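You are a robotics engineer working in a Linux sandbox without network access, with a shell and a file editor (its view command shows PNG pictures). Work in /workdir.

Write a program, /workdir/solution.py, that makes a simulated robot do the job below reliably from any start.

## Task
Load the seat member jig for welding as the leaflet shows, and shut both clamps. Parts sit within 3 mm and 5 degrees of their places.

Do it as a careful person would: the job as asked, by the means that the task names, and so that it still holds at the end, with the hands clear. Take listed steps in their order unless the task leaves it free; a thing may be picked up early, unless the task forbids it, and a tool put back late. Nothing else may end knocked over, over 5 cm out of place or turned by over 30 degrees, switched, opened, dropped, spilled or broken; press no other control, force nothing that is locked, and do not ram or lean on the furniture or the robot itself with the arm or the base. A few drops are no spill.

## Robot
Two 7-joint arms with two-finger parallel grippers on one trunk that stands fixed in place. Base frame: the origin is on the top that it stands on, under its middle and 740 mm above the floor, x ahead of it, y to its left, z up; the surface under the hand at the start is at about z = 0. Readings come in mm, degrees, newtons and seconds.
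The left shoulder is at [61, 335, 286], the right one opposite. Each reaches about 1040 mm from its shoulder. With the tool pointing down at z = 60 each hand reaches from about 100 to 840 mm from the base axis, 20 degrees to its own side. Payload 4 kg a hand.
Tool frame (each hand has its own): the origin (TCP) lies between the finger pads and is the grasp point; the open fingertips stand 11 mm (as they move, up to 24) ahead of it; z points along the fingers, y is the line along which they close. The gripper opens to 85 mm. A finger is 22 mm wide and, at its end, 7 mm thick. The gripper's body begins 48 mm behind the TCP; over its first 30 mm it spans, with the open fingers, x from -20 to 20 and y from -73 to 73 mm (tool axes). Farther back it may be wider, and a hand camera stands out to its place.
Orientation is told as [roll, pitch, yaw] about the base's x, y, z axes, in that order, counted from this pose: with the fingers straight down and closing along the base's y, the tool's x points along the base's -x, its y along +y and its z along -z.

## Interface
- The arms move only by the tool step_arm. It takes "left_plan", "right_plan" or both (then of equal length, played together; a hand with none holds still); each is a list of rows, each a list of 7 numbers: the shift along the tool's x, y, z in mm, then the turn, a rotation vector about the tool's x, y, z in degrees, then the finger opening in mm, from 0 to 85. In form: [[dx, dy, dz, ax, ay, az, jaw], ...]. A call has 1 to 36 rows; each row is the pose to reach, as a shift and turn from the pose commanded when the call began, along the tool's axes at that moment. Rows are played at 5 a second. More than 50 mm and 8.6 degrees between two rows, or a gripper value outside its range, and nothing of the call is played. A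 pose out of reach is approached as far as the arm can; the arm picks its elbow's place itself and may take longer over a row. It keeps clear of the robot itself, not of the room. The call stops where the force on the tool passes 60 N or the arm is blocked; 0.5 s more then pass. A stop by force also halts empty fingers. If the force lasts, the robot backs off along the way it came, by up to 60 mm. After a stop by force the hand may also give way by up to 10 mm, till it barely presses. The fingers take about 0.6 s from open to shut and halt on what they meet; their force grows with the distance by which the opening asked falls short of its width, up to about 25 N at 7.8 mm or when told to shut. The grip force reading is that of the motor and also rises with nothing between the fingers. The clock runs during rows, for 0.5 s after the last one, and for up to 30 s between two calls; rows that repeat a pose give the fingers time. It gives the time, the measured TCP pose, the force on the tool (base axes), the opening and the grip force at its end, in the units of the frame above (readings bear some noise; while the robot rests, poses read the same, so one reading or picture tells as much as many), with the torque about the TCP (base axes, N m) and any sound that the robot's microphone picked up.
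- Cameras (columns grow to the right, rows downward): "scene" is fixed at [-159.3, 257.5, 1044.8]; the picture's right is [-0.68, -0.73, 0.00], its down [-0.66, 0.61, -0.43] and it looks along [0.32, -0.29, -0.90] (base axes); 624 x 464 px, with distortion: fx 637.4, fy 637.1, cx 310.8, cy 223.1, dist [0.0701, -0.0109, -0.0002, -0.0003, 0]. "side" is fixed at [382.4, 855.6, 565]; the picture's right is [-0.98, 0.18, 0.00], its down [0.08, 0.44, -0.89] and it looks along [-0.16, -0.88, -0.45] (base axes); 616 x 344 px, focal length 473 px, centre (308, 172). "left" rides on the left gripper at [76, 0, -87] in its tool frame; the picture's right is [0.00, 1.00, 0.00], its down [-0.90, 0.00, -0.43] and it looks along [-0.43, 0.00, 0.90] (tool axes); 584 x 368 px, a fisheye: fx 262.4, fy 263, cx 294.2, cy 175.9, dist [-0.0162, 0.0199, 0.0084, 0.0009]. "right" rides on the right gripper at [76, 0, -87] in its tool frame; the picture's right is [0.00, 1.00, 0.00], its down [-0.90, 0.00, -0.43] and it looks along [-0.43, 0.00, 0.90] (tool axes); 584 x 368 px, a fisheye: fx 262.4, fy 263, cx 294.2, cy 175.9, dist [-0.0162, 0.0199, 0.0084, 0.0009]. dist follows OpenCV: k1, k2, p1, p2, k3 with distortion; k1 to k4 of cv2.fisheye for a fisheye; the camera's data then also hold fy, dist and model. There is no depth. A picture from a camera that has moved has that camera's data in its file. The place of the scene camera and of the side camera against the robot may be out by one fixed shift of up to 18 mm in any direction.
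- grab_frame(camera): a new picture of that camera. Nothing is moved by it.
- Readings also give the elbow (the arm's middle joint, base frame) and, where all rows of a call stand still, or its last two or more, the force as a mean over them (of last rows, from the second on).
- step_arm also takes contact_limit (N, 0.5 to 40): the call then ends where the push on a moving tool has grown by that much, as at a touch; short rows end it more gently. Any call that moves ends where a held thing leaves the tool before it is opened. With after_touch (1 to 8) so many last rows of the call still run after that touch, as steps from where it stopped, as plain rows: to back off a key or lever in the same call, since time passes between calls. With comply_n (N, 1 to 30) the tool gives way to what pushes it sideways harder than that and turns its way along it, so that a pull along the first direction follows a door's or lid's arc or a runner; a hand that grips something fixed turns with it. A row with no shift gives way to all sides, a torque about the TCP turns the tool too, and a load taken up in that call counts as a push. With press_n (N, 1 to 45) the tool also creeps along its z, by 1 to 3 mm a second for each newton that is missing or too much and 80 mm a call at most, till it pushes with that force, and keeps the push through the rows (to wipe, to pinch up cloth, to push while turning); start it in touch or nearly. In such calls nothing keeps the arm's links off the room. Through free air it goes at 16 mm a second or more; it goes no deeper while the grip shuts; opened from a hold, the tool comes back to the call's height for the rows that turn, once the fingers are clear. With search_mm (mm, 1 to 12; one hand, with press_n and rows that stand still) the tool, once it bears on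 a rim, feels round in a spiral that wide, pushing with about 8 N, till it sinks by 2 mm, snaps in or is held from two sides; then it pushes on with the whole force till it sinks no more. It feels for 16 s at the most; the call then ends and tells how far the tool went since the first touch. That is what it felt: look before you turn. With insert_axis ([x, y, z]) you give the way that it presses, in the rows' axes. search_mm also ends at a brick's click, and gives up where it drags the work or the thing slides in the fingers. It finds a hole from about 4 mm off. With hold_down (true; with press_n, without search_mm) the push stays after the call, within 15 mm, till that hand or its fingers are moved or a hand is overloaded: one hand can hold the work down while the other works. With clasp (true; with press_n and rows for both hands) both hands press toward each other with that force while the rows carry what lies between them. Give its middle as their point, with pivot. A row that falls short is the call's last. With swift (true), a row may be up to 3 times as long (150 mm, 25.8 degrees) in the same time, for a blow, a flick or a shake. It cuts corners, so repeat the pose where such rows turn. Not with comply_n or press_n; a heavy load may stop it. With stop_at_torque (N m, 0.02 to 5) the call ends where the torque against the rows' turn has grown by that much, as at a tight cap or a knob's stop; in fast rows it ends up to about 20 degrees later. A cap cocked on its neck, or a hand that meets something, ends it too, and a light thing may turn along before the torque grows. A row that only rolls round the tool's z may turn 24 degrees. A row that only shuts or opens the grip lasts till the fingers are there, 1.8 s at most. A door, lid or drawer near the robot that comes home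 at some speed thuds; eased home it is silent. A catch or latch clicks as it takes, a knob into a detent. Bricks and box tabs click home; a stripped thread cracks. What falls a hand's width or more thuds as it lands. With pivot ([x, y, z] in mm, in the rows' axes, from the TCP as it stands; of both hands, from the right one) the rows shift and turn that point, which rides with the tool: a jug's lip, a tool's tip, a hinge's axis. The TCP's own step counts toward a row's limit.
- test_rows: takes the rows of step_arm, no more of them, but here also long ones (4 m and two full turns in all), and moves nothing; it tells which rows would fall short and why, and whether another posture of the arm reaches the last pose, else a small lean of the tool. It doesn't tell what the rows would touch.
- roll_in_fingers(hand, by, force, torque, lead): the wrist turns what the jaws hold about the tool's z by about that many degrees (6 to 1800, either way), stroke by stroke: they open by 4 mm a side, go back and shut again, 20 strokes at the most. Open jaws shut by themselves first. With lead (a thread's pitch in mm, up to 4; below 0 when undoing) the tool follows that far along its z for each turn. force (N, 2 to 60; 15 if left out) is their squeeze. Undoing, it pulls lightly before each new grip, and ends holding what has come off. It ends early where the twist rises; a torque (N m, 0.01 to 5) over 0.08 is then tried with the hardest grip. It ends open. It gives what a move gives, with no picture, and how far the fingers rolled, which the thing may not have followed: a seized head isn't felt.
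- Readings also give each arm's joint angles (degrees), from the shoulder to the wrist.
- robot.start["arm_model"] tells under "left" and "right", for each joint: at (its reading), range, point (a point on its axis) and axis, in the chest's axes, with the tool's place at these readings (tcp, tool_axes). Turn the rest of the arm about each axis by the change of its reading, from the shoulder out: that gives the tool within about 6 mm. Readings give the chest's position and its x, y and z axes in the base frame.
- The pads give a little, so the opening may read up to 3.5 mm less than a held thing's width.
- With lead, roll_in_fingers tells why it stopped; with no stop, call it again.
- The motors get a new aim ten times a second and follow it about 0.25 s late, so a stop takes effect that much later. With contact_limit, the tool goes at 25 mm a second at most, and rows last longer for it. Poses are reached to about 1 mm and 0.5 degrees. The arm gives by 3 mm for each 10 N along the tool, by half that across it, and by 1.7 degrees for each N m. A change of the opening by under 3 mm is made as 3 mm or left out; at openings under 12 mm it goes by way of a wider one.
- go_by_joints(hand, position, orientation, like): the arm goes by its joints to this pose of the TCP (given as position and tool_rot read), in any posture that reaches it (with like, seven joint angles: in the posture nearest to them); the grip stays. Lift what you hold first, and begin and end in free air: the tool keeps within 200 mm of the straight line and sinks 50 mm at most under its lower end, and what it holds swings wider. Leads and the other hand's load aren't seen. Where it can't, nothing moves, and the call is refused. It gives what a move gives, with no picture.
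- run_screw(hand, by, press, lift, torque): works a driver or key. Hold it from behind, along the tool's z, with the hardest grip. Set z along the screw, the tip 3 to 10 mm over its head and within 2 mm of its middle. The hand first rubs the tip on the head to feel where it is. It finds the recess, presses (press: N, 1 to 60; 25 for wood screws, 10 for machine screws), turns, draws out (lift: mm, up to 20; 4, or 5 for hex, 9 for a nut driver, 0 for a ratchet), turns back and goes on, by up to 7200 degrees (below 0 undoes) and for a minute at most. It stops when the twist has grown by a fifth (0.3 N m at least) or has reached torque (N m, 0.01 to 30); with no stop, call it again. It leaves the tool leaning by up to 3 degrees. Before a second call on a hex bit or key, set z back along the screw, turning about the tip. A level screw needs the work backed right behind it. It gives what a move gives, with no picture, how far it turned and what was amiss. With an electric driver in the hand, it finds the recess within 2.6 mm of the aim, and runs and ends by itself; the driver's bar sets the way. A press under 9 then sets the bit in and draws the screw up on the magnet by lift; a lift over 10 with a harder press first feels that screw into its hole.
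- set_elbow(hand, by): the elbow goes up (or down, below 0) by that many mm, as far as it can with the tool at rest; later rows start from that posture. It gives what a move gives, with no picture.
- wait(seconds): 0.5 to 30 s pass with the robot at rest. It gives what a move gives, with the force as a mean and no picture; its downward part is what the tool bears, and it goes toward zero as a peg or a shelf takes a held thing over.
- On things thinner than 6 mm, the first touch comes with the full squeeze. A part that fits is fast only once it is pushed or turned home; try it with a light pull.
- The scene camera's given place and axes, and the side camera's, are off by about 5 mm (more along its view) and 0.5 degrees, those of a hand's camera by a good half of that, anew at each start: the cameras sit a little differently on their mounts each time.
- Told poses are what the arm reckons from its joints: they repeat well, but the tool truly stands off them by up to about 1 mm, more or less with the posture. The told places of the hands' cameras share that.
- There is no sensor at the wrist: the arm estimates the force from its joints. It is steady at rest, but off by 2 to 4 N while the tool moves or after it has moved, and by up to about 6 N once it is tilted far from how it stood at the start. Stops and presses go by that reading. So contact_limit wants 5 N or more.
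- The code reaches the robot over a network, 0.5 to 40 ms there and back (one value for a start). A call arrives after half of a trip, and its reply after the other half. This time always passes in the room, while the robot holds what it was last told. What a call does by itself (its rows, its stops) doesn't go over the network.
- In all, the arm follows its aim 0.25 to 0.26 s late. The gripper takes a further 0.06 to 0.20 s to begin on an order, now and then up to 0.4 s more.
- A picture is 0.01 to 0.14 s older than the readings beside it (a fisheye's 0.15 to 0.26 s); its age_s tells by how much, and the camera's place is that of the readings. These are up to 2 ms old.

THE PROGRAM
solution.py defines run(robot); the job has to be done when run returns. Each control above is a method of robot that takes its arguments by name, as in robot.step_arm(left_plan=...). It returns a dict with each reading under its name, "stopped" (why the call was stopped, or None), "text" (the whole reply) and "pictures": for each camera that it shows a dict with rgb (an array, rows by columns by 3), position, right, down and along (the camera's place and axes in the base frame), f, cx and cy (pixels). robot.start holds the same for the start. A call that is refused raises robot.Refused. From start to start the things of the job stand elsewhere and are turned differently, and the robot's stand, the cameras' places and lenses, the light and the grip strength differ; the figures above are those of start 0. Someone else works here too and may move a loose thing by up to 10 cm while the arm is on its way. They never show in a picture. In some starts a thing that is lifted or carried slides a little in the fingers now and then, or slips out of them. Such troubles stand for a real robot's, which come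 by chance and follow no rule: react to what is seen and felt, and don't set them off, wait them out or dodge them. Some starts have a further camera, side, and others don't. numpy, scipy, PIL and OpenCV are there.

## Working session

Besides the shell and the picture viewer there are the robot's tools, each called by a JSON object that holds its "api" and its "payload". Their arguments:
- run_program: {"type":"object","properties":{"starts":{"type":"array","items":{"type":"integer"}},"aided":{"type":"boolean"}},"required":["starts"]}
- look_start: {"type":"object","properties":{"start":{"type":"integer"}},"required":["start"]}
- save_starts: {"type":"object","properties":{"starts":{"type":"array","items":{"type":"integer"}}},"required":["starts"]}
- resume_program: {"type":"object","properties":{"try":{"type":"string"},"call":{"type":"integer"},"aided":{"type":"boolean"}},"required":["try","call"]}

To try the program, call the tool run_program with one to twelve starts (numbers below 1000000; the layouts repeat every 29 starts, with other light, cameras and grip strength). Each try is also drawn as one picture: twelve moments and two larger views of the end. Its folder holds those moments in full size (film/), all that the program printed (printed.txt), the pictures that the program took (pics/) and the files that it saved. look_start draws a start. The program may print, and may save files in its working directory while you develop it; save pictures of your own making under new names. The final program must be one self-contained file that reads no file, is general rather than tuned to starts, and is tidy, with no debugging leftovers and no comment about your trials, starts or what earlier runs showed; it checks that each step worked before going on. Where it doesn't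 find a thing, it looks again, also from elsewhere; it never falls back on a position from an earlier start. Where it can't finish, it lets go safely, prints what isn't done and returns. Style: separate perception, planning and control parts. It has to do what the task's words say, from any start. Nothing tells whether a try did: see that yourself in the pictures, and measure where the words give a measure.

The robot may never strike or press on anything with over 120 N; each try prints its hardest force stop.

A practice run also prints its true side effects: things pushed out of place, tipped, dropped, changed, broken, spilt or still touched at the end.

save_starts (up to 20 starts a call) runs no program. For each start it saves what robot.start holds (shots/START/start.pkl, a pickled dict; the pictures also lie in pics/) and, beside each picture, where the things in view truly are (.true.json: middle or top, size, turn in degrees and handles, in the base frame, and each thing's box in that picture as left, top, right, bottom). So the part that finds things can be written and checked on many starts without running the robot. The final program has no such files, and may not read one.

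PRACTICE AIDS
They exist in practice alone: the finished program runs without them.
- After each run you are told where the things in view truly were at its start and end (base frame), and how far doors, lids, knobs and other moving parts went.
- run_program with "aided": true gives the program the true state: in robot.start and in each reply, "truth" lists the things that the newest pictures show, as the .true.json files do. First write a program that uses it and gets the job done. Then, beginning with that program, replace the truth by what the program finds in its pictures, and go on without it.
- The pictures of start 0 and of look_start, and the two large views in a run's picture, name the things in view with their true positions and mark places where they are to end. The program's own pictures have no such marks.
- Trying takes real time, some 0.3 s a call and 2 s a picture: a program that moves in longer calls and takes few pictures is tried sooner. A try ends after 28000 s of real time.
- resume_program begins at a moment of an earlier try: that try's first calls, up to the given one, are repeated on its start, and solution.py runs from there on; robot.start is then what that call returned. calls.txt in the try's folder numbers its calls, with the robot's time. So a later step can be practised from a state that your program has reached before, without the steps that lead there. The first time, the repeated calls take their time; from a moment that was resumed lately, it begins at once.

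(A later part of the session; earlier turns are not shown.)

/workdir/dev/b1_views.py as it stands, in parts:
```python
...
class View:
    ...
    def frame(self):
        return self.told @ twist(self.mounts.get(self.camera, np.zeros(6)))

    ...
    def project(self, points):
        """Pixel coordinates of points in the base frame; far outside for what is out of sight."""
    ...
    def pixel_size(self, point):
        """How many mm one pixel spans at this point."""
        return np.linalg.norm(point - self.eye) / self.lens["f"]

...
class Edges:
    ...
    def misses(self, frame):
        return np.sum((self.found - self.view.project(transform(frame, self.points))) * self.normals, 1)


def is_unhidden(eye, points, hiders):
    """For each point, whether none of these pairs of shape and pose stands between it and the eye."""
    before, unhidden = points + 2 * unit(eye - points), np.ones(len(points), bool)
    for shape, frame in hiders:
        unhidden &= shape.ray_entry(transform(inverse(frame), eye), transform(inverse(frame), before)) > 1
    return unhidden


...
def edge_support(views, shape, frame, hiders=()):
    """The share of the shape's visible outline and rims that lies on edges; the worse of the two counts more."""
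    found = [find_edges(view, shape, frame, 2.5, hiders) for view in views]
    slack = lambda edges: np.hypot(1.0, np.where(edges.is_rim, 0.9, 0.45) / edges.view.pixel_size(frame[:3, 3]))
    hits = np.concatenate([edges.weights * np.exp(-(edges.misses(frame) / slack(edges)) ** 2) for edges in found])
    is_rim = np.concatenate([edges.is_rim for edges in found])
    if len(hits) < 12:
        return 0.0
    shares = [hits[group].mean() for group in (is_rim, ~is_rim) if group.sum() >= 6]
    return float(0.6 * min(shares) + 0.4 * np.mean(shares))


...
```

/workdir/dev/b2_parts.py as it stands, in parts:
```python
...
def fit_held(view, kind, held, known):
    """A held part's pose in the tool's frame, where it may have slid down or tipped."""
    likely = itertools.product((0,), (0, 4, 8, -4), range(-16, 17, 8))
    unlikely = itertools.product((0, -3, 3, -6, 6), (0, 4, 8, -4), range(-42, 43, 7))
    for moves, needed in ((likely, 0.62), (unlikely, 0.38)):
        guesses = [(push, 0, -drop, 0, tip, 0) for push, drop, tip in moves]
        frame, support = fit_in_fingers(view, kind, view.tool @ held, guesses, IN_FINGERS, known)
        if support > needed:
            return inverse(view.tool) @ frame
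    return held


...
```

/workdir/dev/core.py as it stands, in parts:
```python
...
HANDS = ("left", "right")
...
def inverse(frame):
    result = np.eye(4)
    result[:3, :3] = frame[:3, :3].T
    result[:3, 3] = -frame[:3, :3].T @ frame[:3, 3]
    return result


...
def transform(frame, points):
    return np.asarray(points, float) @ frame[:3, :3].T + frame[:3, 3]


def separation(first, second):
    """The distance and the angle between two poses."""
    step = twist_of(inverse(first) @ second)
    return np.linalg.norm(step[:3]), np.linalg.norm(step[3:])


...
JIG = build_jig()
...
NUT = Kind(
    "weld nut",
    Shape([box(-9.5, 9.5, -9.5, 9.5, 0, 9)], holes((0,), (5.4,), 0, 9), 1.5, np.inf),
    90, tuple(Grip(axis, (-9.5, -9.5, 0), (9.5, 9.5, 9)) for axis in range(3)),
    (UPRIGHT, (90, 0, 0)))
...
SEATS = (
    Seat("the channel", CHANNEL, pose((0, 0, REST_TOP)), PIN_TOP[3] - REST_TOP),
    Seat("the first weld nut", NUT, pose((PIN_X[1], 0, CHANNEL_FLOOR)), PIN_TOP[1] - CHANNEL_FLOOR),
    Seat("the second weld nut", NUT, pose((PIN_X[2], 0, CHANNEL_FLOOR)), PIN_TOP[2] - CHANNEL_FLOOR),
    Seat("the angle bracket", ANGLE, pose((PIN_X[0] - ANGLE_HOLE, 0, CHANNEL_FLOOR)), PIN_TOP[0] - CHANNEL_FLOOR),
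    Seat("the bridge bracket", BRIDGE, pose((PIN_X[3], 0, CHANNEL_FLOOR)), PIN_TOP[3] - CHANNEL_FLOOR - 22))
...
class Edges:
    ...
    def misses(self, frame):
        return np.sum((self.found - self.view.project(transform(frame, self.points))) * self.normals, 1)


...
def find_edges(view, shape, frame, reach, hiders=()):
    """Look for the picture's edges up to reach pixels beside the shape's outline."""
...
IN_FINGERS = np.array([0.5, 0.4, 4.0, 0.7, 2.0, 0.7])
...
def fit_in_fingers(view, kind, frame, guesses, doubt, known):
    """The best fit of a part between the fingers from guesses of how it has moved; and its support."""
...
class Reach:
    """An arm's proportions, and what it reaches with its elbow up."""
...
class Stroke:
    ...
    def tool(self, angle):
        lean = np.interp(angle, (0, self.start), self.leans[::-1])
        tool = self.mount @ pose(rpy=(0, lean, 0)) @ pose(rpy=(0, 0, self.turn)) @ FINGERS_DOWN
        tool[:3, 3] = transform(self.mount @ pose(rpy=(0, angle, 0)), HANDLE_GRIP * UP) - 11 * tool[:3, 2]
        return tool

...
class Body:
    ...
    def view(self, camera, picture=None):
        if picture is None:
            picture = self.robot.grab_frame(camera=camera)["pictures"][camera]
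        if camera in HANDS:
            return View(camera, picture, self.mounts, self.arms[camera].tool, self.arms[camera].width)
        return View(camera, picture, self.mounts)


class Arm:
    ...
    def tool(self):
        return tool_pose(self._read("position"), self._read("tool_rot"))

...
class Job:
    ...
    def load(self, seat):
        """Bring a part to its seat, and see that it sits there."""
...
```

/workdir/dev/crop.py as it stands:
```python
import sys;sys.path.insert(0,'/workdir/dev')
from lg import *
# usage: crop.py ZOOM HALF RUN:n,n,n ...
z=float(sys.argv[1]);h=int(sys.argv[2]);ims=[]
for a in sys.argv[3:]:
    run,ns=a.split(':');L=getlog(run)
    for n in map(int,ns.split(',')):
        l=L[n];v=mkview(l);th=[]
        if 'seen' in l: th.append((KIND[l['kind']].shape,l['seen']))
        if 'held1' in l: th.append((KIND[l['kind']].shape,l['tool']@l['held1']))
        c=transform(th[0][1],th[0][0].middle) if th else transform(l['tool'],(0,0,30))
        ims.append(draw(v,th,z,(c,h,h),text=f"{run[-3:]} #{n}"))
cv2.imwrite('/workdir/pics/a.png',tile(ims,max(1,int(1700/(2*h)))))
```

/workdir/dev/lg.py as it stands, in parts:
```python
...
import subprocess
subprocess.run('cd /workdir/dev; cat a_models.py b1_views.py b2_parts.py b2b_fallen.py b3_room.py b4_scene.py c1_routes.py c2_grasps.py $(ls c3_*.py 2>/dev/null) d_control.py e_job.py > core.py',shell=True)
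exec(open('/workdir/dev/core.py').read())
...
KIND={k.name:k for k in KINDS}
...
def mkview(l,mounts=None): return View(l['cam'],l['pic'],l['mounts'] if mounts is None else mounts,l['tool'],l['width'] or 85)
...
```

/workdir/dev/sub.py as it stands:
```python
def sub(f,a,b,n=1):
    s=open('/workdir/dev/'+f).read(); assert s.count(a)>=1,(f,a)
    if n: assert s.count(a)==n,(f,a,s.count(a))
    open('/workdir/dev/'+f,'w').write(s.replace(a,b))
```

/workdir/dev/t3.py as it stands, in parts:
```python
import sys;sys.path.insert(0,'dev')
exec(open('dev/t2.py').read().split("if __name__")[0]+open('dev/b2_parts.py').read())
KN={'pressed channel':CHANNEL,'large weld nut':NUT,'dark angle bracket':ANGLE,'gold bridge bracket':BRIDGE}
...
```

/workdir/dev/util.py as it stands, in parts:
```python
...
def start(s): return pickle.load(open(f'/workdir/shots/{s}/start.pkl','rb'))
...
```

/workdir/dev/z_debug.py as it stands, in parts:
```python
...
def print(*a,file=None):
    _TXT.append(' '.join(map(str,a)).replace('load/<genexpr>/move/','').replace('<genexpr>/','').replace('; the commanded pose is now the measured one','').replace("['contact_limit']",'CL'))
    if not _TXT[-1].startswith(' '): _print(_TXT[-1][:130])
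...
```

View /workdir/pics/a.png

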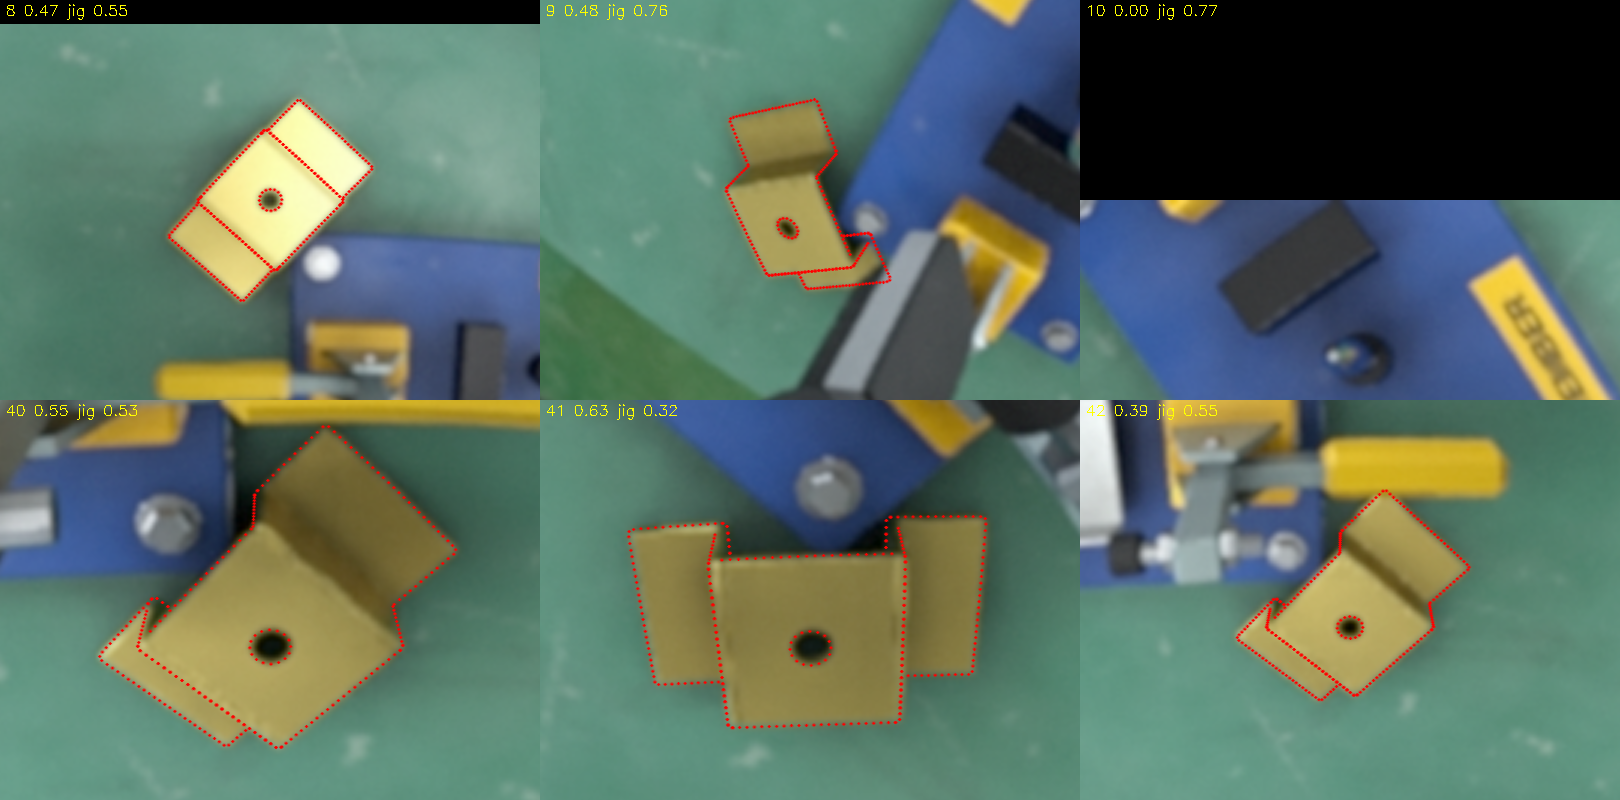

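```bash
cd /workdir; cat > dev/t44.py <<'EOF'
from lg import *
for r in sorted(glob.glob('/workdir/runs/020_*'))+sorted(glob.glob('/workdir/runs/017_*')):
    L=pickle.load(open(r+'/log.pkl','rb'));out={}
    for n,l in enumerate(L):
        if 'seen' not in l or 'expected' in l or not l['tag'].endswith('take'): continue
        l['pic']['rgb']=cv2.imdecode(l['pic']['rgb'],1);v=mkview(l);k=KIND[l['kind']]
        e=find_edges(v,k.shape,l['seen'],2.5,[(JIG,l['jig'])]);m=e.misses(l['seen'])
        if e.is_rim.sum()>5 and k.name not in out: out[k.name]=f"{l['cam'][0]} rim {np.median(m[e.is_rim]):5.2f} out {np.median(abs(m[~e.is_rim])):.2f}"
    print(r[14:].ljust(13),' | '.join(k[:5]+' '+v for k,v in sorted(out.items())))
EOF
cd dev; python t44.py
```

```text
020_start0    angle r rim -0.29 out 0.32 | bridg l rim  0.12 out 0.37 | chann r rim -0.41 out 0.42 | weld  r rim -0.96 out 0.43
020_start101  angle r rim  0.27 out 0.33 | bridg l rim -0.86 out 0.26 | chann l rim -0.33 out 0.24 | weld  r rim -0.18 out 0.25
020_start102  angle l rim  0.28 out 0.33 | chann l rim -0.03 out 0.44 | weld  l rim -0.45 out 0.19
020_start103  chann r rim -0.10 out 0.40 | weld  r rim -1.04 out 0.29
020_start104  angle l rim -0.11 out 0.30 | bridg l rim -0.24 out 0.26 | chann l rim -0.07 out 0.46 | weld  l rim  0.10 out 0.12
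020_start105  angle l rim  0.02 out 0.29 | bridg l rim -0.21 out 0.48 | chann l rim -0.16 out 0.31 | weld  l rim -0.16 out 0.33
020_start106  angle r rim  0.04 out 0.26 | bridg l rim -0.01 out 0.34 | chann l rim -0.21 out 0.36 | weld  r rim -1.38 out 0.40
020_start107  chann l rim -0.49 out 0.32 | weld  l rim -1.49 out 0.36
020_start108  chann l rim -0.13 out 0.38 | weld  l rim -0.47 out 0.23
020_start109  chann l rim -0.07 out 0.34
017_start0    angle l rim  0.18 out 0.25 | chann r rim -0.44 out 0.38 | weld  r rim -0.71 out 0.46
017_start10   angle r rim  0.05 out 0.33 | bridg l rim -0.23 out 0.26 | chann r rim -0.25 out 0.48 | weld  r rim -0.94 out 0.10
017_start20   angle l rim  0.02 out 0.29 | bridg l rim -0.15 out 0.35 | chann l rim -0.02 out 0.60 | weld  l rim -0.42 out 0.22
017_start21   angle r rim -0.04 out 0.46 | bridg l rim  0.04 out 0.44 | chann l rim  0.07 out 0.52 | weld  l rim  0.13 out 0.16
017_start28   angle r rim  0.14 out 0.32 | bridg r rim -0.42 out 0.32 | chann r rim -0.18 out 0.35 | weld  r rim -0.21 out 0.28
017_start33   angle r rim -0.23 out 0.77 | bridg r rim  0.04 out 0.22 | chann l rim  0.19 out 1.02 | weld  r rim  0.15 out 0.18
```

```bash
cd /workdir/dev; cat sub.py; python - <<'EOF'
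from sub import sub
sub('b1_views.py','''    found = [find_edges(view, shape, frame, 2.5, hiders) for view in views]
    slack = lambda edges: np.hypot(1.0, np.where(edges.is_rim, 0.9, 0.45) / edges.view.pixel_size(frame[:3, 3]))
    hits = np.concatenate([edges.weights * np.exp(-(edges.misses(frame) / slack(edges)) ** 2) for edges in found])
''','''    found = [find_edges(view, shape, frame, 2.5, hiders) for view in views]
    hits = np.concatenate([edges.hits(frame) for edges in found])
''')
sub('b1_views.py','''        return np.sum((self.found - self.view.project(transform(frame, self.points))) * self.normals, 1)
''','''        return np.sum((self.found - self.view.project(transform(frame, self.points))) * self.normals, 1)

    def hits(self, frame):
        """From 0 to 1, how well each point lies on its edge; blur may make a dark hole look smaller."""
        misses = self.misses(frame)
        if self.is_rim.any():
            misses -= self.is_rim * np.clip(np.median(misses[self.is_rim]), -1.2, 0)
        slack = np.hypot(1.0, np.where(self.is_rim, 0.8, 0.45) / self.view.pixel_size(frame[:3, 3]))
        return self.weights * np.exp(-(misses / slack) ** 2)
''')
EOF
cat > t45.py <<'EOF'
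from lg import *
import sys
res=[]
for r in sorted(glob.glob(sys.argv[1])):
    L=pickle.load(open(r+'/log.pkl','rb'))
    for n,l in enumerate(L):
        if 'held1' not in l or l['width']<1: continue
        l['pic']['rgb']=cv2.imdecode(l['pic']['rgb'],1);v=mkview(l);kind=KIND[l['kind']]
        k=[(JIG,l['jig'])]+[(st.kind.shape,l['seated'][st.name]) for st in SEATS if st.name in (l.get('seated') or {})]
        row=[r[14:],n,kind.name[:5]]
        likely = itertools.product((0,), (0, 4, 8, -4), range(-16, 17, 8))
        unlikely = itertools.product((0, -3, 3, -6, 6), (0, 4, 8, -4), range(-42, 43, 7))
        for moves in (likely,unlikely):
            F,s=fit_in_fingers(v,kind,v.tool@l['held0'],[(p,0,-d,0,t,0) for p,d,t in moves],IN_FINGERS,k)
            T=[t for t in l['truth'] or [] if kind.name in t['name']];m=transform(F,kind.shape.middle);t=min(T,key=lambda t:np.linalg.norm(m-t['centre']),default=None)
            tl=np.degrees(np.arccos(min(1,F[2,2])))
            row+=[round(s,2),round(separation(v.tool@l['held0'],F)[1]),t and round(np.linalg.norm(t['centre']-m),1),t and round(min(abs(t['tilt']-tl),abs(180-t['tilt']-tl) if kind is NUT else 999))]
            if s>.72: break
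        res.append(row)
        if len(row)>7 or (row[5] or 0)>2.5: print(*row,flush=True)
print(len(res))
EOF
(python t45.py '/workdir/runs/01[34]*' > /tmp/a.txt &  python t45.py '/workdir/runs/0[12][70]_*' > /tmp/b.txt; wait); cat /tmp/a.txt /tmp/b.txt | column -t | cut -c1-90
```

```text
def sub(f,a,b,n=1):
    s=open('/workdir/dev/'+f).read(); assert s.count(a)>=1,(f,a)
    if n: assert s.count(a)==n,(f,a,s.count(a))
    open('/workdir/dev/'+f,'w').write(s.replace(a,b))bash: column: command not found
```

```bash
cat /tmp/a.txt /tmp/b.txt | cut -c1-90
```

```text
013_start1 22 weld  0.72 0 0.9 1 0.72 0 0.9 1
013_start10 17 chann 0.69 0 2.0 0 0.77 0 2.1 0
013_start10 33 weld  0.69 1 2.8 0 0.69 0 3.2 1
013_start11 22 weld  0.7 1 1.5 1 0.7 1 1.5 1
013_start12 24 weld  0.64 1 2.0 1 0.67 0 3.6 0
013_start15 25 weld  0.71 0 0.5 1 0.71 0 0.5 1
013_start16 29 angle 0.25 2 27.2 3 0.25 2 27.2 3
013_start18 18 weld  0.72 1 2.6 0 0.72 1 2.6 0
013_start2 30 bridg 0.74 1 3.6 1
013_start2 31 bridg 0.75 2 3.3 1
013_start4 25 weld  0.69 1 0.8 1 0.69 1 0.8 1
013_start4 33 bridg 0.79 0 3.6 1
014_start0 17 chann 0.65 0 1.6 0 0.65 0 1.6 0
014_start19 22 weld  0.7 1 0.7 1 0.7 1 0.7 1
014_start19 27 weld  0.68 0 1.2 1 0.69 1 5.2 0
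014_start2 27 weld  0.71 1 1.0 1 0.71 1 1.0 1
014_start21 18 chann 0.76 0 2.9 0
014_start21 22 weld  0.67 0 0.3 0 0.67 0 0.3 0
014_start22 30 angle 0.78 0 3.5 1
014_start22 32 angle 0.74 0 3.1 0
014_start23 36 angle 0.71 1 2.1 1 0.71 1 2.1 1
014_start24 31 weld  0.81 0 2.7 0
014_start27 31 angle 0.72 8 2.4 1 0.73 7 2.1 1
014_start28 27 weld  0.64 3 9.3 2 0.64 3 9.3 2
199
010_start1 13 chann 0.65 0 1.1 0 0.65 0 1.1 0
010_start1 18 weld  0.64 1 0.5 1 0.64 1 0.5 1
010_start1 23 weld  0.7 0 1.3 1 0.7 0 1.3 1
017_start20 19 weld  0.7 1 0.4 1 0.7 1 0.4 1
017_start20 20 weld  0.68 1 1.0 1 0.83 42 5.7 42
017_start20 33 angle 0.73 2 4.0 0
017_start21 29 weld  0.66 1 1.3 1 0.73 35 3.7 35
017_start21 34 weld  0.64 1 1.5 1 0.64 1 1.5 1
017_start21 35 weld  0.72 1 2.3 6 0.89 1 6.8 6
017_start28 34 weld  0.67 0 2.4 2 0.67 0 2.4 2
017_start28 67 bridg 0.39 0 25.9 0 0.39 0 25.9 0
017_start33 17 chann 0.68 1 1.2 1 0.68 1 1.2 1
017_start33 22 weld  0.65 1 1.4 1 0.65 1 1.4 1
020_start0 50 weld  0.7 16 1.2 16 0.71 21 2.6 21
020_start102 80 weld  0.68 1 1.3 1 0.68 1 1.3 1
020_start102 82 weld  0.64 9 1.1 3 0.65 13 1.1 1
020_start102 85 weld  0.86 1 2.7 6
020_start102 86 weld  0.7 7 1.2 1 0.73 42 7.3 37
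020_start102 87 weld  0.51 16 4.0 14 0.65 13 4.8 12
020_start104 34 weld  0.71 1 1.1 1 0.71 1 1.1 1
020_start105 38 weld  0.66 13 12.0 3 0.76 14 2.4 3
020_start105 46 weld  0.71 1 1.1 1 0.71 1 1.1 1
020_start105 70 angle 0.82 1 2.8 0
020_start105 92 bridg 0.74 3 4.6 4
020_start107 56 weld  0.53 0 1.7 0 0.53 0 1.7 0
020_start107 57 weld  0.52 0 11.5 41 0.52 0 11.5 41
020_start107 58 weld  0.55 0 11.1 63 0.55 0 11.1 63
020_start107 59 weld  0.67 0 15.5 62 0.67 0 15.5 62
020_start107 74 weld  0.69 1 3.0 1 0.71 1 3.4 1
020_start107 90 weld  0.56 0 0.8 0 0.56 0 0.8 0
020_start107 91 weld  0.68 0 10.6 7 0.68 0 10.6 7
020_start107 92 weld  0.54 8 12.0 2 0.65 0 3.9 6
020_start107 93 weld  0.81 0 4.1 5
020_start108 32 weld  0.68 1 1.0 1 0.68 1 1.0 1
020_start108 33 weld  0.66 0 1.0 2 0.66 0 1.0 2
020_start108 34 weld  0.63 0 0.4 1 0.63 0 0.4 1
020_start108 35 weld  0.63 0 1.1 1 0.65 1 5.4 1
020_start108 36 weld  0.66 0 1.4 1 0.66 0 1.4 1
020_start108 37 weld  0.65 0 1.5 1 0.65 0 1.5 1
020_start108 38 weld  0.6 1 1.2 0 0.61 43 5.7 42
020_start108 39 weld  0.7 0 5.7 43 0.75 13 1.8 55
020_start108 40 weld  0.67 14 5.8 29 0.77 43 1.6 0
020_start108 41 weld  0.85 1 5.7 30
020_start108 42 weld  0.88 0 5.6 31
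020_start108 43 weld  0.88 0 5.6 31
020_start108 44 weld  0.83 0 5.6 31
020_start108 45 weld  0.86 0 5.6 31
020_start108 46 weld  0.86 0 5.6 31
201
```

```bash
cd /workdir/dev; python - <<'EOF'
from sub import sub
sub('b2_parts.py','''    """A held part's pose in the tool's frame, where it may have slid down or tipped."""
    likely = itertools.product((0,), (0, 4, 8, -4), range(-16, 17, 8))
    unlikely = itertools.product((0, -3, 3, -6, 6), (0, 4, 8, -4), range(-42, 43, 7))
    for moves, needed in ((likely, 0.62), (unlikely, 0.38)):
        guesses = [(push, 0, -drop, 0, tip, 0) for push, drop, tip in moves]
        frame, support = fit_in_fingers(view, kind, view.tool @ held, guesses, IN_FINGERS, known)
        if support > needed:
            return inverse(view.tool) @ frame
    return held
''','''    """A held part's pose in the tool's frame, where it may have slid down or tipped; a heavy one may tip far."""
    def best_of(pushes, tips):
        guesses = [(push, 0, -drop, 0, tip, 0) for push, drop, tip in itertools.product(pushes, (0, 4, 8, -4), tips)]
        return fit_in_fingers(view, kind, view.tool @ held, guesses, IN_FINGERS, known)

    frame, support = best_of((0,), range(-16, 17, 8))
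    if support < 0.62 and kind is not NUT:
        frame, support = best_of((0, -3, 3, -6, 6), range(-42, 43, 7))
    return inverse(view.tool) @ frame if support > 0.38 else held
''')
EOF
cd ..; python dev/crop.py 4 200 014_start28:26,27,28 020_start105:37,38,39 020_start107:91,92;  grep -n "#2[5-9] " runs/014_start28/debug.txt | cut -c1-200; grep "#3[6-9] \|#40" runs/020_start105/debug.txt | cut -c1-200
```

```text
18:  #25 confirm weld nut [ 0.1  0.4 -0.   0.   0.  -1.6] 0.88
20:  #26 gripped weld nut [0. 0. 0. 0. 0. 0.] true-est [-3.1  0.5  0.5] tilt 1 support 0.76
21:  #27 held weld nut change [-3.9 -0.   7.  -0.   3.5  0. ] support 0.54 true-est [-0.9  0.7  7.7] tilt 1
26:  #28 seated weld nut 0.32 TRUE true-est [-0.4 38.4 -0.2] tilt 0
27:  #29 seated weld nut 0.22 TRUE true-est [-0.4 38.4 -0.2] tilt 0
28:  #29 loose: [('bridg', (0, 0, 0), [151.0, -249.0], 0.67), ('angle', (0, 0, 0), [-361.0, -75.0], 0.71), ('weld ', (0, 0, 0), [-219.0, -141.0], 0.69)]
  #36 confirm weld nut [-0.  -0.5  0.  -1.9  0.   0. ] 0.63
  #37 gripped weld nut [ -0.  -10.1  -0.    0.   -0.   -0. ] true-est [4.8 0.3 0.3] tilt 93 support 0.74
  #38 held weld nut change [-10.7  -0.1   7.1   0.2  13.1   0.1] support 0.66 true-est [-3.2 -2.7 11.2] tilt 93
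  #39 seated weld nut 0.33 [-0.1  0.  -0.  -0.  -0.  29.8] true-est [-26.3 -26.9  -0.2] tilt 0
```

View /workdir/pics/a.png

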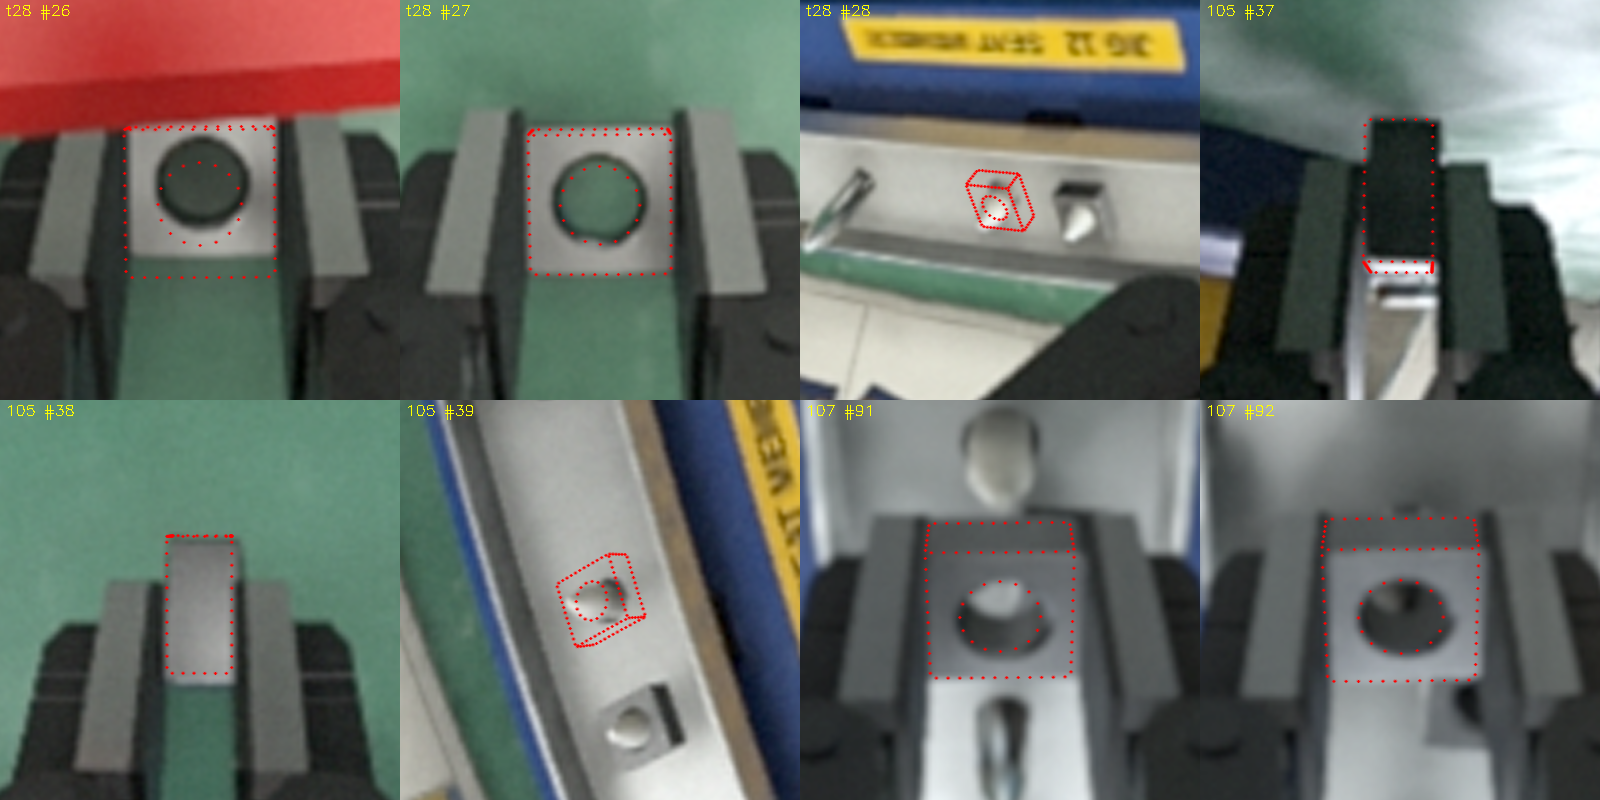

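```bash
cd /workdir; grep "gripped bridge\|confirm bridge\|approach bridge.* \(left\|right\) \|stopped in" runs/020_start101/debug.txt | cut -c1-220; python dev/crop.py 1.5 210 020_start101:67,68,$(grep "gripped bridge bracket NONE" runs/020_start101/debug.txt | sed -n '2,4p' | sed 's/ *#\([0-9]*\).*/\1/' | awk '{printf "%s%d,%d", (NR>1?",":""), $1-1, $1}')
```

```text
  t=461 do/_dl/deliver/go/travel/_pl right [] [131.7 117.8  88.7] [ 0.3  0.  -9.8] F [ 0.2  1.3 -1.8] w 0.0 stopped in row 5 (right hand): the held thing left the tool
the right hand was stopped on its way: stopped in row 5 (right hand): the held thing left the tool
  approach bridge bracket entry 20 goal tilt 0 left axis 0 skew 0 gap 70.0 [ -0.  12. 146.] [  0.  12. 180.] 3s
  #60 confirm bridge bracket [-0.  -0.4  0.   0.   0.  -0.1] 0.72
  #61 gripped bridge bracket [-0.5 -0.   0.1 -0.   0.  -0. ] true-est [0.4 0.1 0.7] tilt 0 support 0.8
  approach bridge bracket entry 0 goal tilt 60 left axis 1 skew 18 gap 85.0 [ 0. 60. 70.] [  0. -60. 120.] 2s
  #67 confirm bridge bracket [-1.9  0.4 -0.   0.   0.  -0.1] 0.82
  #68 gripped bridge bracket NONE true-est [-7.9 -2.6 -0.3] tilt 179 support 0.17
  approach bridge bracket entry 0 goal tilt 180 right axis 1 skew -18 gap 85.0 [  -0.  -36. -137.] [   0.  -36. -150.] 17s
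  #74 confirm bridge bracket [ 1.4 -0.4  0.  -0.   0.   0.1] 0.76
  approach bridge bracket entry 0 goal tilt 180 right axis 1 skew 9 gap 80.3502630874038 [   0.  -24. -110.] [   0.  -24. -150.] 23s
  #80 confirm bridge bracket [-0.9 -0.   0.   0.  -0.   0.1] 0.75
  #81 gripped bridge bracket [-0.6 -0.4  0.   0.  -0.   9. ] true-est [11.6 -6.5  0.2] tilt 180 support 0.41
  t=976 do/load/search/look_round/look_at/go/travel/_pl right [] [158.7 -15.7 144.3] [ -10.9   -5.4 -131. ] F [ 9.6 -6.1 -2.2] w 80.5 stopped in row 13 (right hand): the force on the tool passed its limit at 64 N (the re
the right hand was stopped on its way: stopped in row 13 (right hand): the force on the tool passed its limit at 64 N (the readings are from after the stop) (hand on the other arm)
  approach bridge bracket entry 0 goal tilt 180 right axis 1 skew 0 gap 73.0 [   0.  -30. -119.] [   0.  -30. -120.] 11s
  #89 confirm bridge bracket [ 1.3  0.3  0.  -0.   0.   0.1] 0.76
  #90 gripped bridge bracket [-1.8  0.4 -0.1  0.   0.  -0.2] true-est [0.1 0.4 0.2] tilt 180 support 0.71
  approach bridge bracket entry 0 goal tilt 180 right axis 1 skew 0 gap 73.0 [   0.  -30. -120.] [   0.  -30. -120.] 8s
  #97 confirm bridge bracket [-0.6 -0.3  0.   0.  -0.   0. ] 0.75
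  t=1165 do/load/rearrange/move/take/set_jaws/_pl right [] [ 108.5 -154.7   28.9] [  -0.2  -29.8 -119.8] F [ 1.3  1.3 -4.4] w 0.0 stopped in row 2 (right hand): the held thing left the tool
  #98 gripped bridge bracket NONE true-est [-10.2   4.1   0.3] tilt 180 support 0.34
  t=1207 do/load/search/look_round/look_at/go/travel/_pl right [] [ 104.3 -111.6  144. ] [ -9.5 -28.7 -97.3] F [-0.4 -0.7 -1.5] w 73.2 stopped in row 18 (left hand): the arm was blocked (hand on the other arm); the comma
the right hand was stopped on its way: stopped in row 18 (left hand): the arm was blocked (hand on the other arm)
```

View /workdir/pics/a.png

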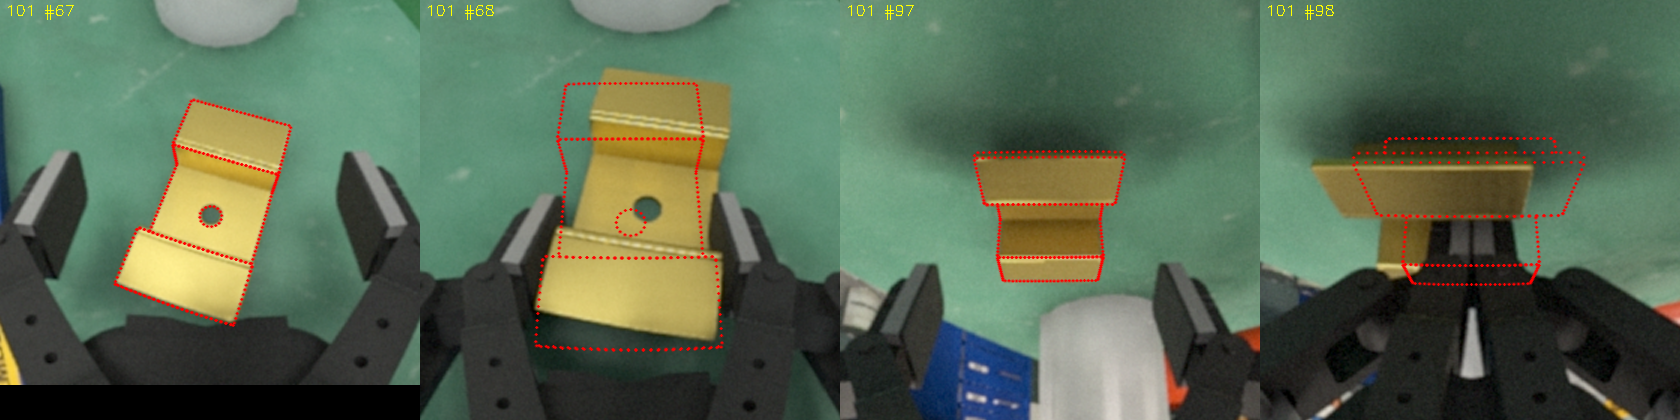

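```bash
cd /workdir/dev; python - <<'EOF'
from lg import *
st=start(0)
for h in HANDS:
    m=st['arm_model'][h];print(h,m['at'],m['range']);print(np.array(m['axis']))
    print(st[h+'_position'],st[h+'_tool_rot'],Reach(st,h).shoulder)
for s in range(0,29,3):
    st=start(s);print(s,[ (st[h+'_joint angles']) for h in HANDS])
EOF
head -c 1500 ../runs/020_start101/calls.txt; grep -h "unreachable" ../runs/01[347]*/debug.txt ../runs/020*[0,4,5,6]/debug.txt | sed 's/.*\] [0-9]* //' | cut -c1-200 | head -40
```

```text
left [13.19, 14.71, 31.04, 89.05, -7.67, 78.4, -161.39] [[-175.0, 175.0], [-126.0, 126.0], [-175.0, 175.0], [2.0, 145.0], [-175.0, 175.0], [-117.0, 117.0], [-175.0, 175.0]]
[[ 0.    0.   -1.  ]
 [ 0.23  0.97  0.  ]
 [ 0.25 -0.06  0.97]
 [-0.29  0.95  0.13]
 [ 0.93  0.31 -0.2 ]
 [-0.32  0.95  0.  ]
 [-0.    0.   -1.  ]]
[462.4, 402.6, 318.2] [0.0, 0.0, -0.1] [ 60.07 329.89 285.5 ]
right [44.16, 16.36, 1.44, 73.73, -0.35, 89.8, 137.21] [[-175.0, 175.0], [-126.0, 126.0], [-175.0, 175.0], [2.0, 145.0], [-175.0, 175.0], [-117.0, 117.0], [-175.0, 175.0]]
[[ 0.    0.    1.  ]
 [-0.7   0.72  0.  ]
 [-0.2  -0.2  -0.96]
 [-0.68  0.73 -0.01]
 [-0.73 -0.68  0.  ]
 [-0.68  0.73 -0.  ]
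 [-0.   -0.    1.  ]]
[375.8, -32.5, 379.6] [0.0, -0.1, 0.0] [  59.93 -330.11  285.5 ]
0 [[13.2, 14.7, 31.0, 89.1, -7.7, 78.4, -161.4], [44.2, 16.4, 1.4, 73.7, -0.4, 89.8, 137.2]]
3 [[-15.9, 10.3, 24.6, 87.8, -4.3, 82.9, -139.3], [47.9, 20.8, 1.9, 73.1, -0.7, 86.3, 134.0]]
6 [[26.7, 9.5, 56.5, 97.5, -8.1, 77.3, -148.7], [48.6, 24.1, 0.1, 80.1, -0.1, 75.8, 131.6]]
9 [[12.2, 11.8, 46.2, 94.2, -8.7, 77.7, -144.6], [51.9, 26.8, 0.8, 72.2, -0.4, 81.1, 128.8]]
12 [[-2.6, 18.6, 37.7, 77.2, -11.2, 88.0, -140.7], [46.3, 22.4, -0.8, 82.8, 0.3, 74.7, 132.8]]
15 [[-11.9, 22.0, 34.0, 75.5, -12.1, 86.1, -135.3], [50.8, 26.6, 0.2, 76.9, -0.1, 76.3, 129.4]]
18 [[12.2, 8.8, 42.7, 87.8, -6.1, 85.7, -149.4], [46.5, 22.0, 0.1, 84.3, -0.1, 73.7, 133.7]]
21 [[-40.2, 32.8, -96.3, 88.0, 32.7, 95.0, 125.9], [-1.2, 20.4, -38.1, 89.4, 12.9, 74.7, 141.4]]
24 [[19.7, 9.7, -20.1, 88.3, 3.3, 82.7, 140.1], [-12.5, 17.2, -46.5, 89.7, 12.7, 78.5, 144.7]]
27 [[-19.7, 16.4, 21.6, 89.2, -6.1, 75.5, -138.0], [45.5, 21.4, -1.0, 83.0, 0.3, 75.6, 133.5]]
1 1.4 s step_arm
2 2.1 s step_arm
3 3.6 s test_rows
4 8.9 s step_arm
5 12.4 s step_arm
6 12.5 s test_rows
7 15.0 s step_arm
8 15.8 s set_elbow
9 16.8 s wait
10 16.8 s grab_frame
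11 18.4 s test_rows
12 23.7 s step_arm
13 27.2 s step_arm
14 28.9 s step_arm
15 29.0 s test_rows
16 32.7 s step_arm
17 33.7 s wait
18 33.7 s grab_frame
19 33.8 s test_rows
20 35.5 s step_arm
21 36.5 s wait
22 36.5 s grab_frame
23 37.5 s test_rows
24 40.3 s step_arm
25 41.3 s wait
26 41.3 s grab_frame
27 41.4 s test_rows
28 45.7 s step_arm
29 46.7 s wait
30 46.7 s grab_frame
31 46.8 s test_rows
32 51.1 s step_arm
33 52.1 s wait
34 52.1 s grab_frame
35 52.6 s test_rows
36 55.3 s step_arm
37 60.6 s step_arm
38 63.9 s step_arm
39 64.2 s test_rows
40 67.4 s step_arm
41 71.5 s step_arm
42 75.6 s set_elbow
43 76.6 s wait
44 76.6 s grab_frame
45 76.7 s test_rows
46 78.2 s step_arm
47 81.0 s step_arm
48 82.0 s wait
49 82.0 s grab_frame
50 82.0 s test_rows
51 83.8 s step_arm
52 84.8 s wait
53 84.8 s grab_frame
54 86.0 s test_rows
55 88.9 s step_arm
56 89.9 s wait
57 89.9 s grab_frame
58 90.0 s test_rows
59 94.3 s step_arm
60 95.3 s wait
61 95.3 s grab_frame
62 95.4 s test_rows
63 99.7 s step_arm
64 100.7 s wait
65 100.7 s grab_frame
66 108.2 s test_rows
67 113.5 s step_arm
68 116.2 s step_arm
69 116.5 s test_rows
70 116.7 s test_rows
71 120.5 s step_arm
72 126.0 s step_arm
73 127.0 s wait
74 127.0 s grab_frame
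75 127.8 s step_arm
76 131.1 s step_arm
77 132.4 s step_arm
78 133.4 s wait
79 133.4 s grab_frame
80 1  unreachable approach right [284.  70.  83.   0.   6. 180.]
  unreachable approach left [286. -72.  65.   0.  -0. 180.]
  unreachable approach left [286. -72.  65.  -0.   0.   0.]
  unreachable approach left [284. -72.  67.  -0. -12.   0.]
  unreachable approach left [286. -72.  78.   0.  -0. 180.]
  unreachable approach left [286. -72.  78.  -0.   0.   0.]
  unreachable approach left [282. -72.  74.  -0. -18.   0.]
  unreachable approach left [282. -72.  68.   0.  24. 180.]
  unreachable approach left [283. -72.  80.  -0. -12.   0.]
  unreachable approach left [280. -72.  68.   0.  36. 180.]
  unreachable load/search/look_round/look_at/go left [ 116. -153.  129.    0.  -30.   15.]
  unreachable load/search/look_round/look_at/go left [ 116. -153.  129.    0.  -30.   15.]
  unreachable load/search/look_round/look_at/go left [ 116. -153.  129.    0.  -30.   15.]
  unreachable load/search/look_round/look_at/go left [ 116. -153.  129.    0.  -30.   15.]
  unreachable load/search/look_round/look_at/go left [ 116. -153.  129.    0.  -30.   15.]
  unreachable load/search/look_round/look_at/go left [ 116. -153.  129.    0.  -30.   15.]
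  unreachable survey/look_at/go right [  99. -100.  323.    0.    0.  180.]
  unreachable survey/look_at/go right [  99. -100.  323.    0.    0.  180.]
  unreachable survey/look_at/go right [ 119. -320.  323.    0.    0.  180.]
  unreachable approach left [ 282. -171.   68.   -0.   18.  180.]
  unreachable approach left [285. -72.  65.  -0.  -0. 180.]
  unreachable survey/look_at/go right [ 99. -99. 323.   0.   0. 180.]
  unreachable survey/look_at/go right [ 99. -99. 323.   0.   0. 180.]
  unreachable survey/look_at/go right [ 120. -319.  323.    0.    0.  180.]
  unreachable approach left [285. -98.  59.   0.   6.  90.]
  unreachable look_round/look_at/go right [260. -75. 199.   0. -15. 315.]
  unreachable look_round/look_at/go right [260. -75. 199.   0. -15. 315.]
  unreachable look_round/look_at/go right [260. -75. 199.   0. -15. 315.]
  unreachable do/load/search/look_round/look_at/go left [ 191. -301.  213.    0.    0.   90.]
  unreachable do/load/search/look_round/look_at/go left [ 191. -301.  213.    0.    0.   90.]
  unreachable do/load/search/look_round/look_at/go left [ 191. -301.  213.    0.    0.   90.]
  unreachable do/load/search/look_round/look_at/go left [ 191. -301.  213.    0.    0.   75.]
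  unreachable do/survey/look_at/go right [ 100. -103.  323.    0.    0.  180.]
  unreachable do/survey/look_at/go right [ 100. -103.  323.    0.    0.  180.]
  unreachable do/survey/look_at/go right [ 120. -323.  323.    0.    0.  180.]
  unreachable do/survey/look_at/go right [101. -99. 323.   0.   0. 180.]
  unreachable do/survey/look_at/go right [101. -99. 323.   0.   0. 180.]
  unreachable do/survey/look_at/go right [ 120. -319.  323.    0.    0.  180.]
  unreachable do/approach left [ 283. -171.   67.   -0.   12.  180.]
  unreachable do/approach left [ 286. -171.   67.    0.   12.    0.]
```

```bash
cd /workdir; grep -h -A5 "approach.*skew -\?[1-9]" runs/01[6-9]*/debug.txt runs/020*/debug.txt | grep "approach.*skew -\?[1-9]\|gripped\|didn't" | cut -c1-130 | grep -v channel; grep -c . runs/020_start{0,104,105,106}/debug.txt; grep -h "INJECTED\|confirm_find\|didn't\|shifted\|no longer" runs/020_start{0,104,105,106}/debug.txt | cut -c1-120
```

```text
  approach angle bracket entry 0 goal tilt 0 left axis 0 skew 27 gap 25.631491964605367 [  -0.  -24. -150.] [  0. -24. 180.] 17s
  #54 gripped angle bracket [ -0.3 -15.5   0.1  -0.    0.    0.2]  support 0.79
  approach weld nut entry 0 goal tilt 0 right axis 0 skew 36 gap 48.53924268668099 [   0.  -24. -174.] [   0.  -24. -150.] 7s
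  #33 gripped weld nut [ -1.    1.4   0.1  -0.1  -0.  -35.9] true-est [1.2 1.3 1.4] tilt 0 support 0.55
  approach angle bracket entry 0 goal tilt 0 right axis 0 skew -9 gap 25.089131575215497 [  0. -18.  -6.] [  0. -18.  30.] 12s
  #26 gripped angle bracket [-0.2  3.7  0.2  0.   0.  -0.6] true-est [-0.8 -1.5 -0. ] tilt 0 support 0.8
  approach weld nut entry 0 goal tilt 0 right axis 0 skew 18 gap 35.94139670273192 [  -0.   54. -178.] [  0.  54. -90.] 12s
  #29 gripped weld nut [0. 0. 0. 0. 0. 0.] true-est [0.8 0.8 0.5] tilt 0 support 0.86
  approach angle bracket entry 0 goal tilt 0 right axis 0 skew -9 gap 25.089131575215497 [  0. -18.  -6.] [  0. -18.  30.] 14s
  #33 gripped angle bracket [-0.4  3.4  0.2 -0.   0.  -0.6] true-est [-0.4 -0.8 -0.1] tilt 0 support 0.77
  approach weld nut entry 0 goal tilt 0 right axis 0 skew 18 gap 35.94139670273192 [   0.   54. -178.] [  0.  54. -90.] 10s
  #49 gripped weld nut [0. 0. 0. 0. 0. 0.] true-est [ 0.8 -0.5  0.5] tilt 1 support 0.78
  approach bridge bracket entry 0 goal tilt 60 left axis 1 skew 18 gap 85.0 [ 0. 60. 70.] [  0. -60. 120.] 2s
  #68 gripped bridge bracket NONE true-est [-7.9 -2.6 -0.3] tilt 179 support 0.17
the fingers didn't get hold of the bridge bracket
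  approach bridge bracket entry 0 goal tilt 180 right axis 1 skew -18 gap 85.0 [  -0.  -36. -137.] [   0.  -36. -150.] 17s
the fingers didn't get hold of the bridge bracket
  approach bridge bracket entry 0 goal tilt 180 right axis 1 skew 9 gap 80.3502630874038 [   0.  -24. -110.] [   0.  -24. -150.] 2
  #81 gripped bridge bracket [-0.6 -0.4  0.   0.  -0.   9. ] true-est [11.6 -6.5  0.2] tilt 180 support 0.41
the fingers didn't get hold of the bridge bracket
  approach weld nut entry 0 goal tilt 0 left axis 1 skew -36 gap 48.53924268668099 [ 0.  6. 51.] [ 0.  6. 60.] 35s
  #25 gripped weld nut [ 0.8  0.9  0.1 -0.  -0.1 36. ] true-est [ 0.2 -1.5  0.4] tilt 0 support 0.61
  approach weld nut entry 0 goal tilt 0 left axis 0 skew 27 gap 47.554943454630376 [ -0.  -0. 177.] [  0.   0. 180.] 30s
  #39 gripped weld nut [-0.1  0.8  0.1  0.   0.   0. ] true-est [ 0.8  0.1 -0.1] tilt 0 support 0.82
  approach weld nut entry 0 goal tilt 0 left axis 0 skew 45 gap 48.8700576850888 [   0.   -0. -135.] [   0.   -0. -150.] 25s
  #53 gripped weld nut [  0.8  -0.3   0.   -0.    0.  -44.9] true-est [ 0.1  1.3 -0.2] tilt 0 support 0.71
  approach weld nut entry 0 goal tilt 90 right axis 0 skew -36 gap 48.53924268668099 [ 19. -24.  48.] [   0.  -18. -120.] 15s
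  approach angle bracket entry 0 goal tilt 50 left axis 1 skew -36 gap 85.0 [  0.  37. 123.] [   0.  -58. -120.] 1s
  #45 gripped angle bracket NONE true-est [36.6 -5.2 20. ] tilt 176 support 0.05
the fingers didn't get hold of the angle bracket
  approach weld nut entry 0 goal tilt 90 left axis 2 skew -36 gap 24.571220220006786 [   0.  -48. -165.] [  -0.   42. -150.] 2s
  #37 gripped weld nut [ -0.  -10.1  -0.    0.   -0.   -0. ] true-est [4.8 0.3 0.3] tilt 93 support 0.74
  approach weld nut entry 0 goal tilt 0 left axis 0 skew 45 gap 48.8700576850888 [   0.  -36. -105.] [  0.  54. -90.] 1s
  #66 gripped weld nut NONE true-est [-2.3 -4.2  2.7] tilt 89 support 0.2
the fingers didn't get hold of the weld nut
runs/020_start0/debug.txt:203
runs/020_start104/debug.txt:142
runs/020_start105/debug.txt:183
runs/020_start106/debug.txt:116
INJECTED drop of weld nut at [-74. -38. 129.]
  #[24, 25, 26] confirm_find ('weld ', 0, [-78.0, -161.0, 4.0], 0.63)
  #[37, 38, 39] confirm_find ('angle', 0, [-300.0, -98.0, 21.0], 0.78)
  #[45, 46, 47] confirm_find ('angle', 0, [-221.0, -179.0, 21.0], 0.78)
  #[53, 54, 55] confirm_find ('weld ', 0, [-301.0, -99.0, 5.0], 0.74)
INJECTED drop of angle bracket at [-112.  -54.  166.]
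  #[66, 67, 68] confirm_find ('angle', 0, [-82.0, -177.0, 21.0], 0.73)
INJECTED drop of weld nut at [-50. -55. 124.]
  #[24, 25, 26] confirm_find ('weld ', 0, [-65.0, -58.0, 21.0], 0.82)
INJECTED drop of angle bracket at [-113.  -83.  160.]
  #[41, 42, 43] confirm_find ('angle', 145, [-117.0, -174.0, 2.0], 0.83)
the fingers didn't get hold of the angle bracket
  #[48, 49, 50] confirm_find ('angle', 145, [-91.0, -205.0, 2.0], 0.77)
  #[56, 57, 58] confirm_find ('angle', 0, [-97.0, -201.0, 21.0], 0.83)
the angle bracket is no longer where it was
  #[62, 63, 64] confirm_find ('angle', 0, [-95.0, -260.0, 21.0], 0.87)
  #[21, 22, 23] confirm_find ('weld ', 0, [-236.0, -195.0, 5.0], 0.8)
  #[33, 34, 35] confirm_find ('weld ', 90, [-132.0, -85.0, 10.0], 0.77)
  #[41, 42, 43] confirm_find ('weld ', 0, [-147.0, -152.0, 5.0], 0.77)
  #[53, 54, 55] confirm_find ('angle', 0, [-307.0, -257.0, 21.0], 0.81)
INJECTED drop of angle bracket at [-82. -27. 156.]
  #[60, 61, 62] confirm_find ('angle', 0, [-160.0, -154.0, 21.0], 0.77)
  #[75, 76, 77] confirm_find ('angle', 0, [-99.0, -181.0, 21.0], 0.81)
INJECTED drop of bridge bracket at [ 77. -75. 130.]
  #[87, 88, 89] confirm_find ('bridg', 180, [73.0, -145.0, 13.0], 0.8)
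  #[95, 96, 97] confirm_find ('bridg', 0, [81.0, -179.0, 13.0], 0.76)
INJECTED drop of angle bracket at [-96. -83. 174.]
  #[34, 35, 36] confirm_find ('angle', 0, [-96.0, -120.0, 22.0], 0.79)
INJECTED drop of bridge bracket at [ 91. -63. 151.]
  #[51, 52, 53] confirm_find ('bridg', 21, [99.0, -87.0, 21.0], 0.73)
the bridge bracket is no longer where it was
  #[57, 58, 59] confirm_find ('bridg', 0, [118.0, -137.0, 13.0], 0.74)
```

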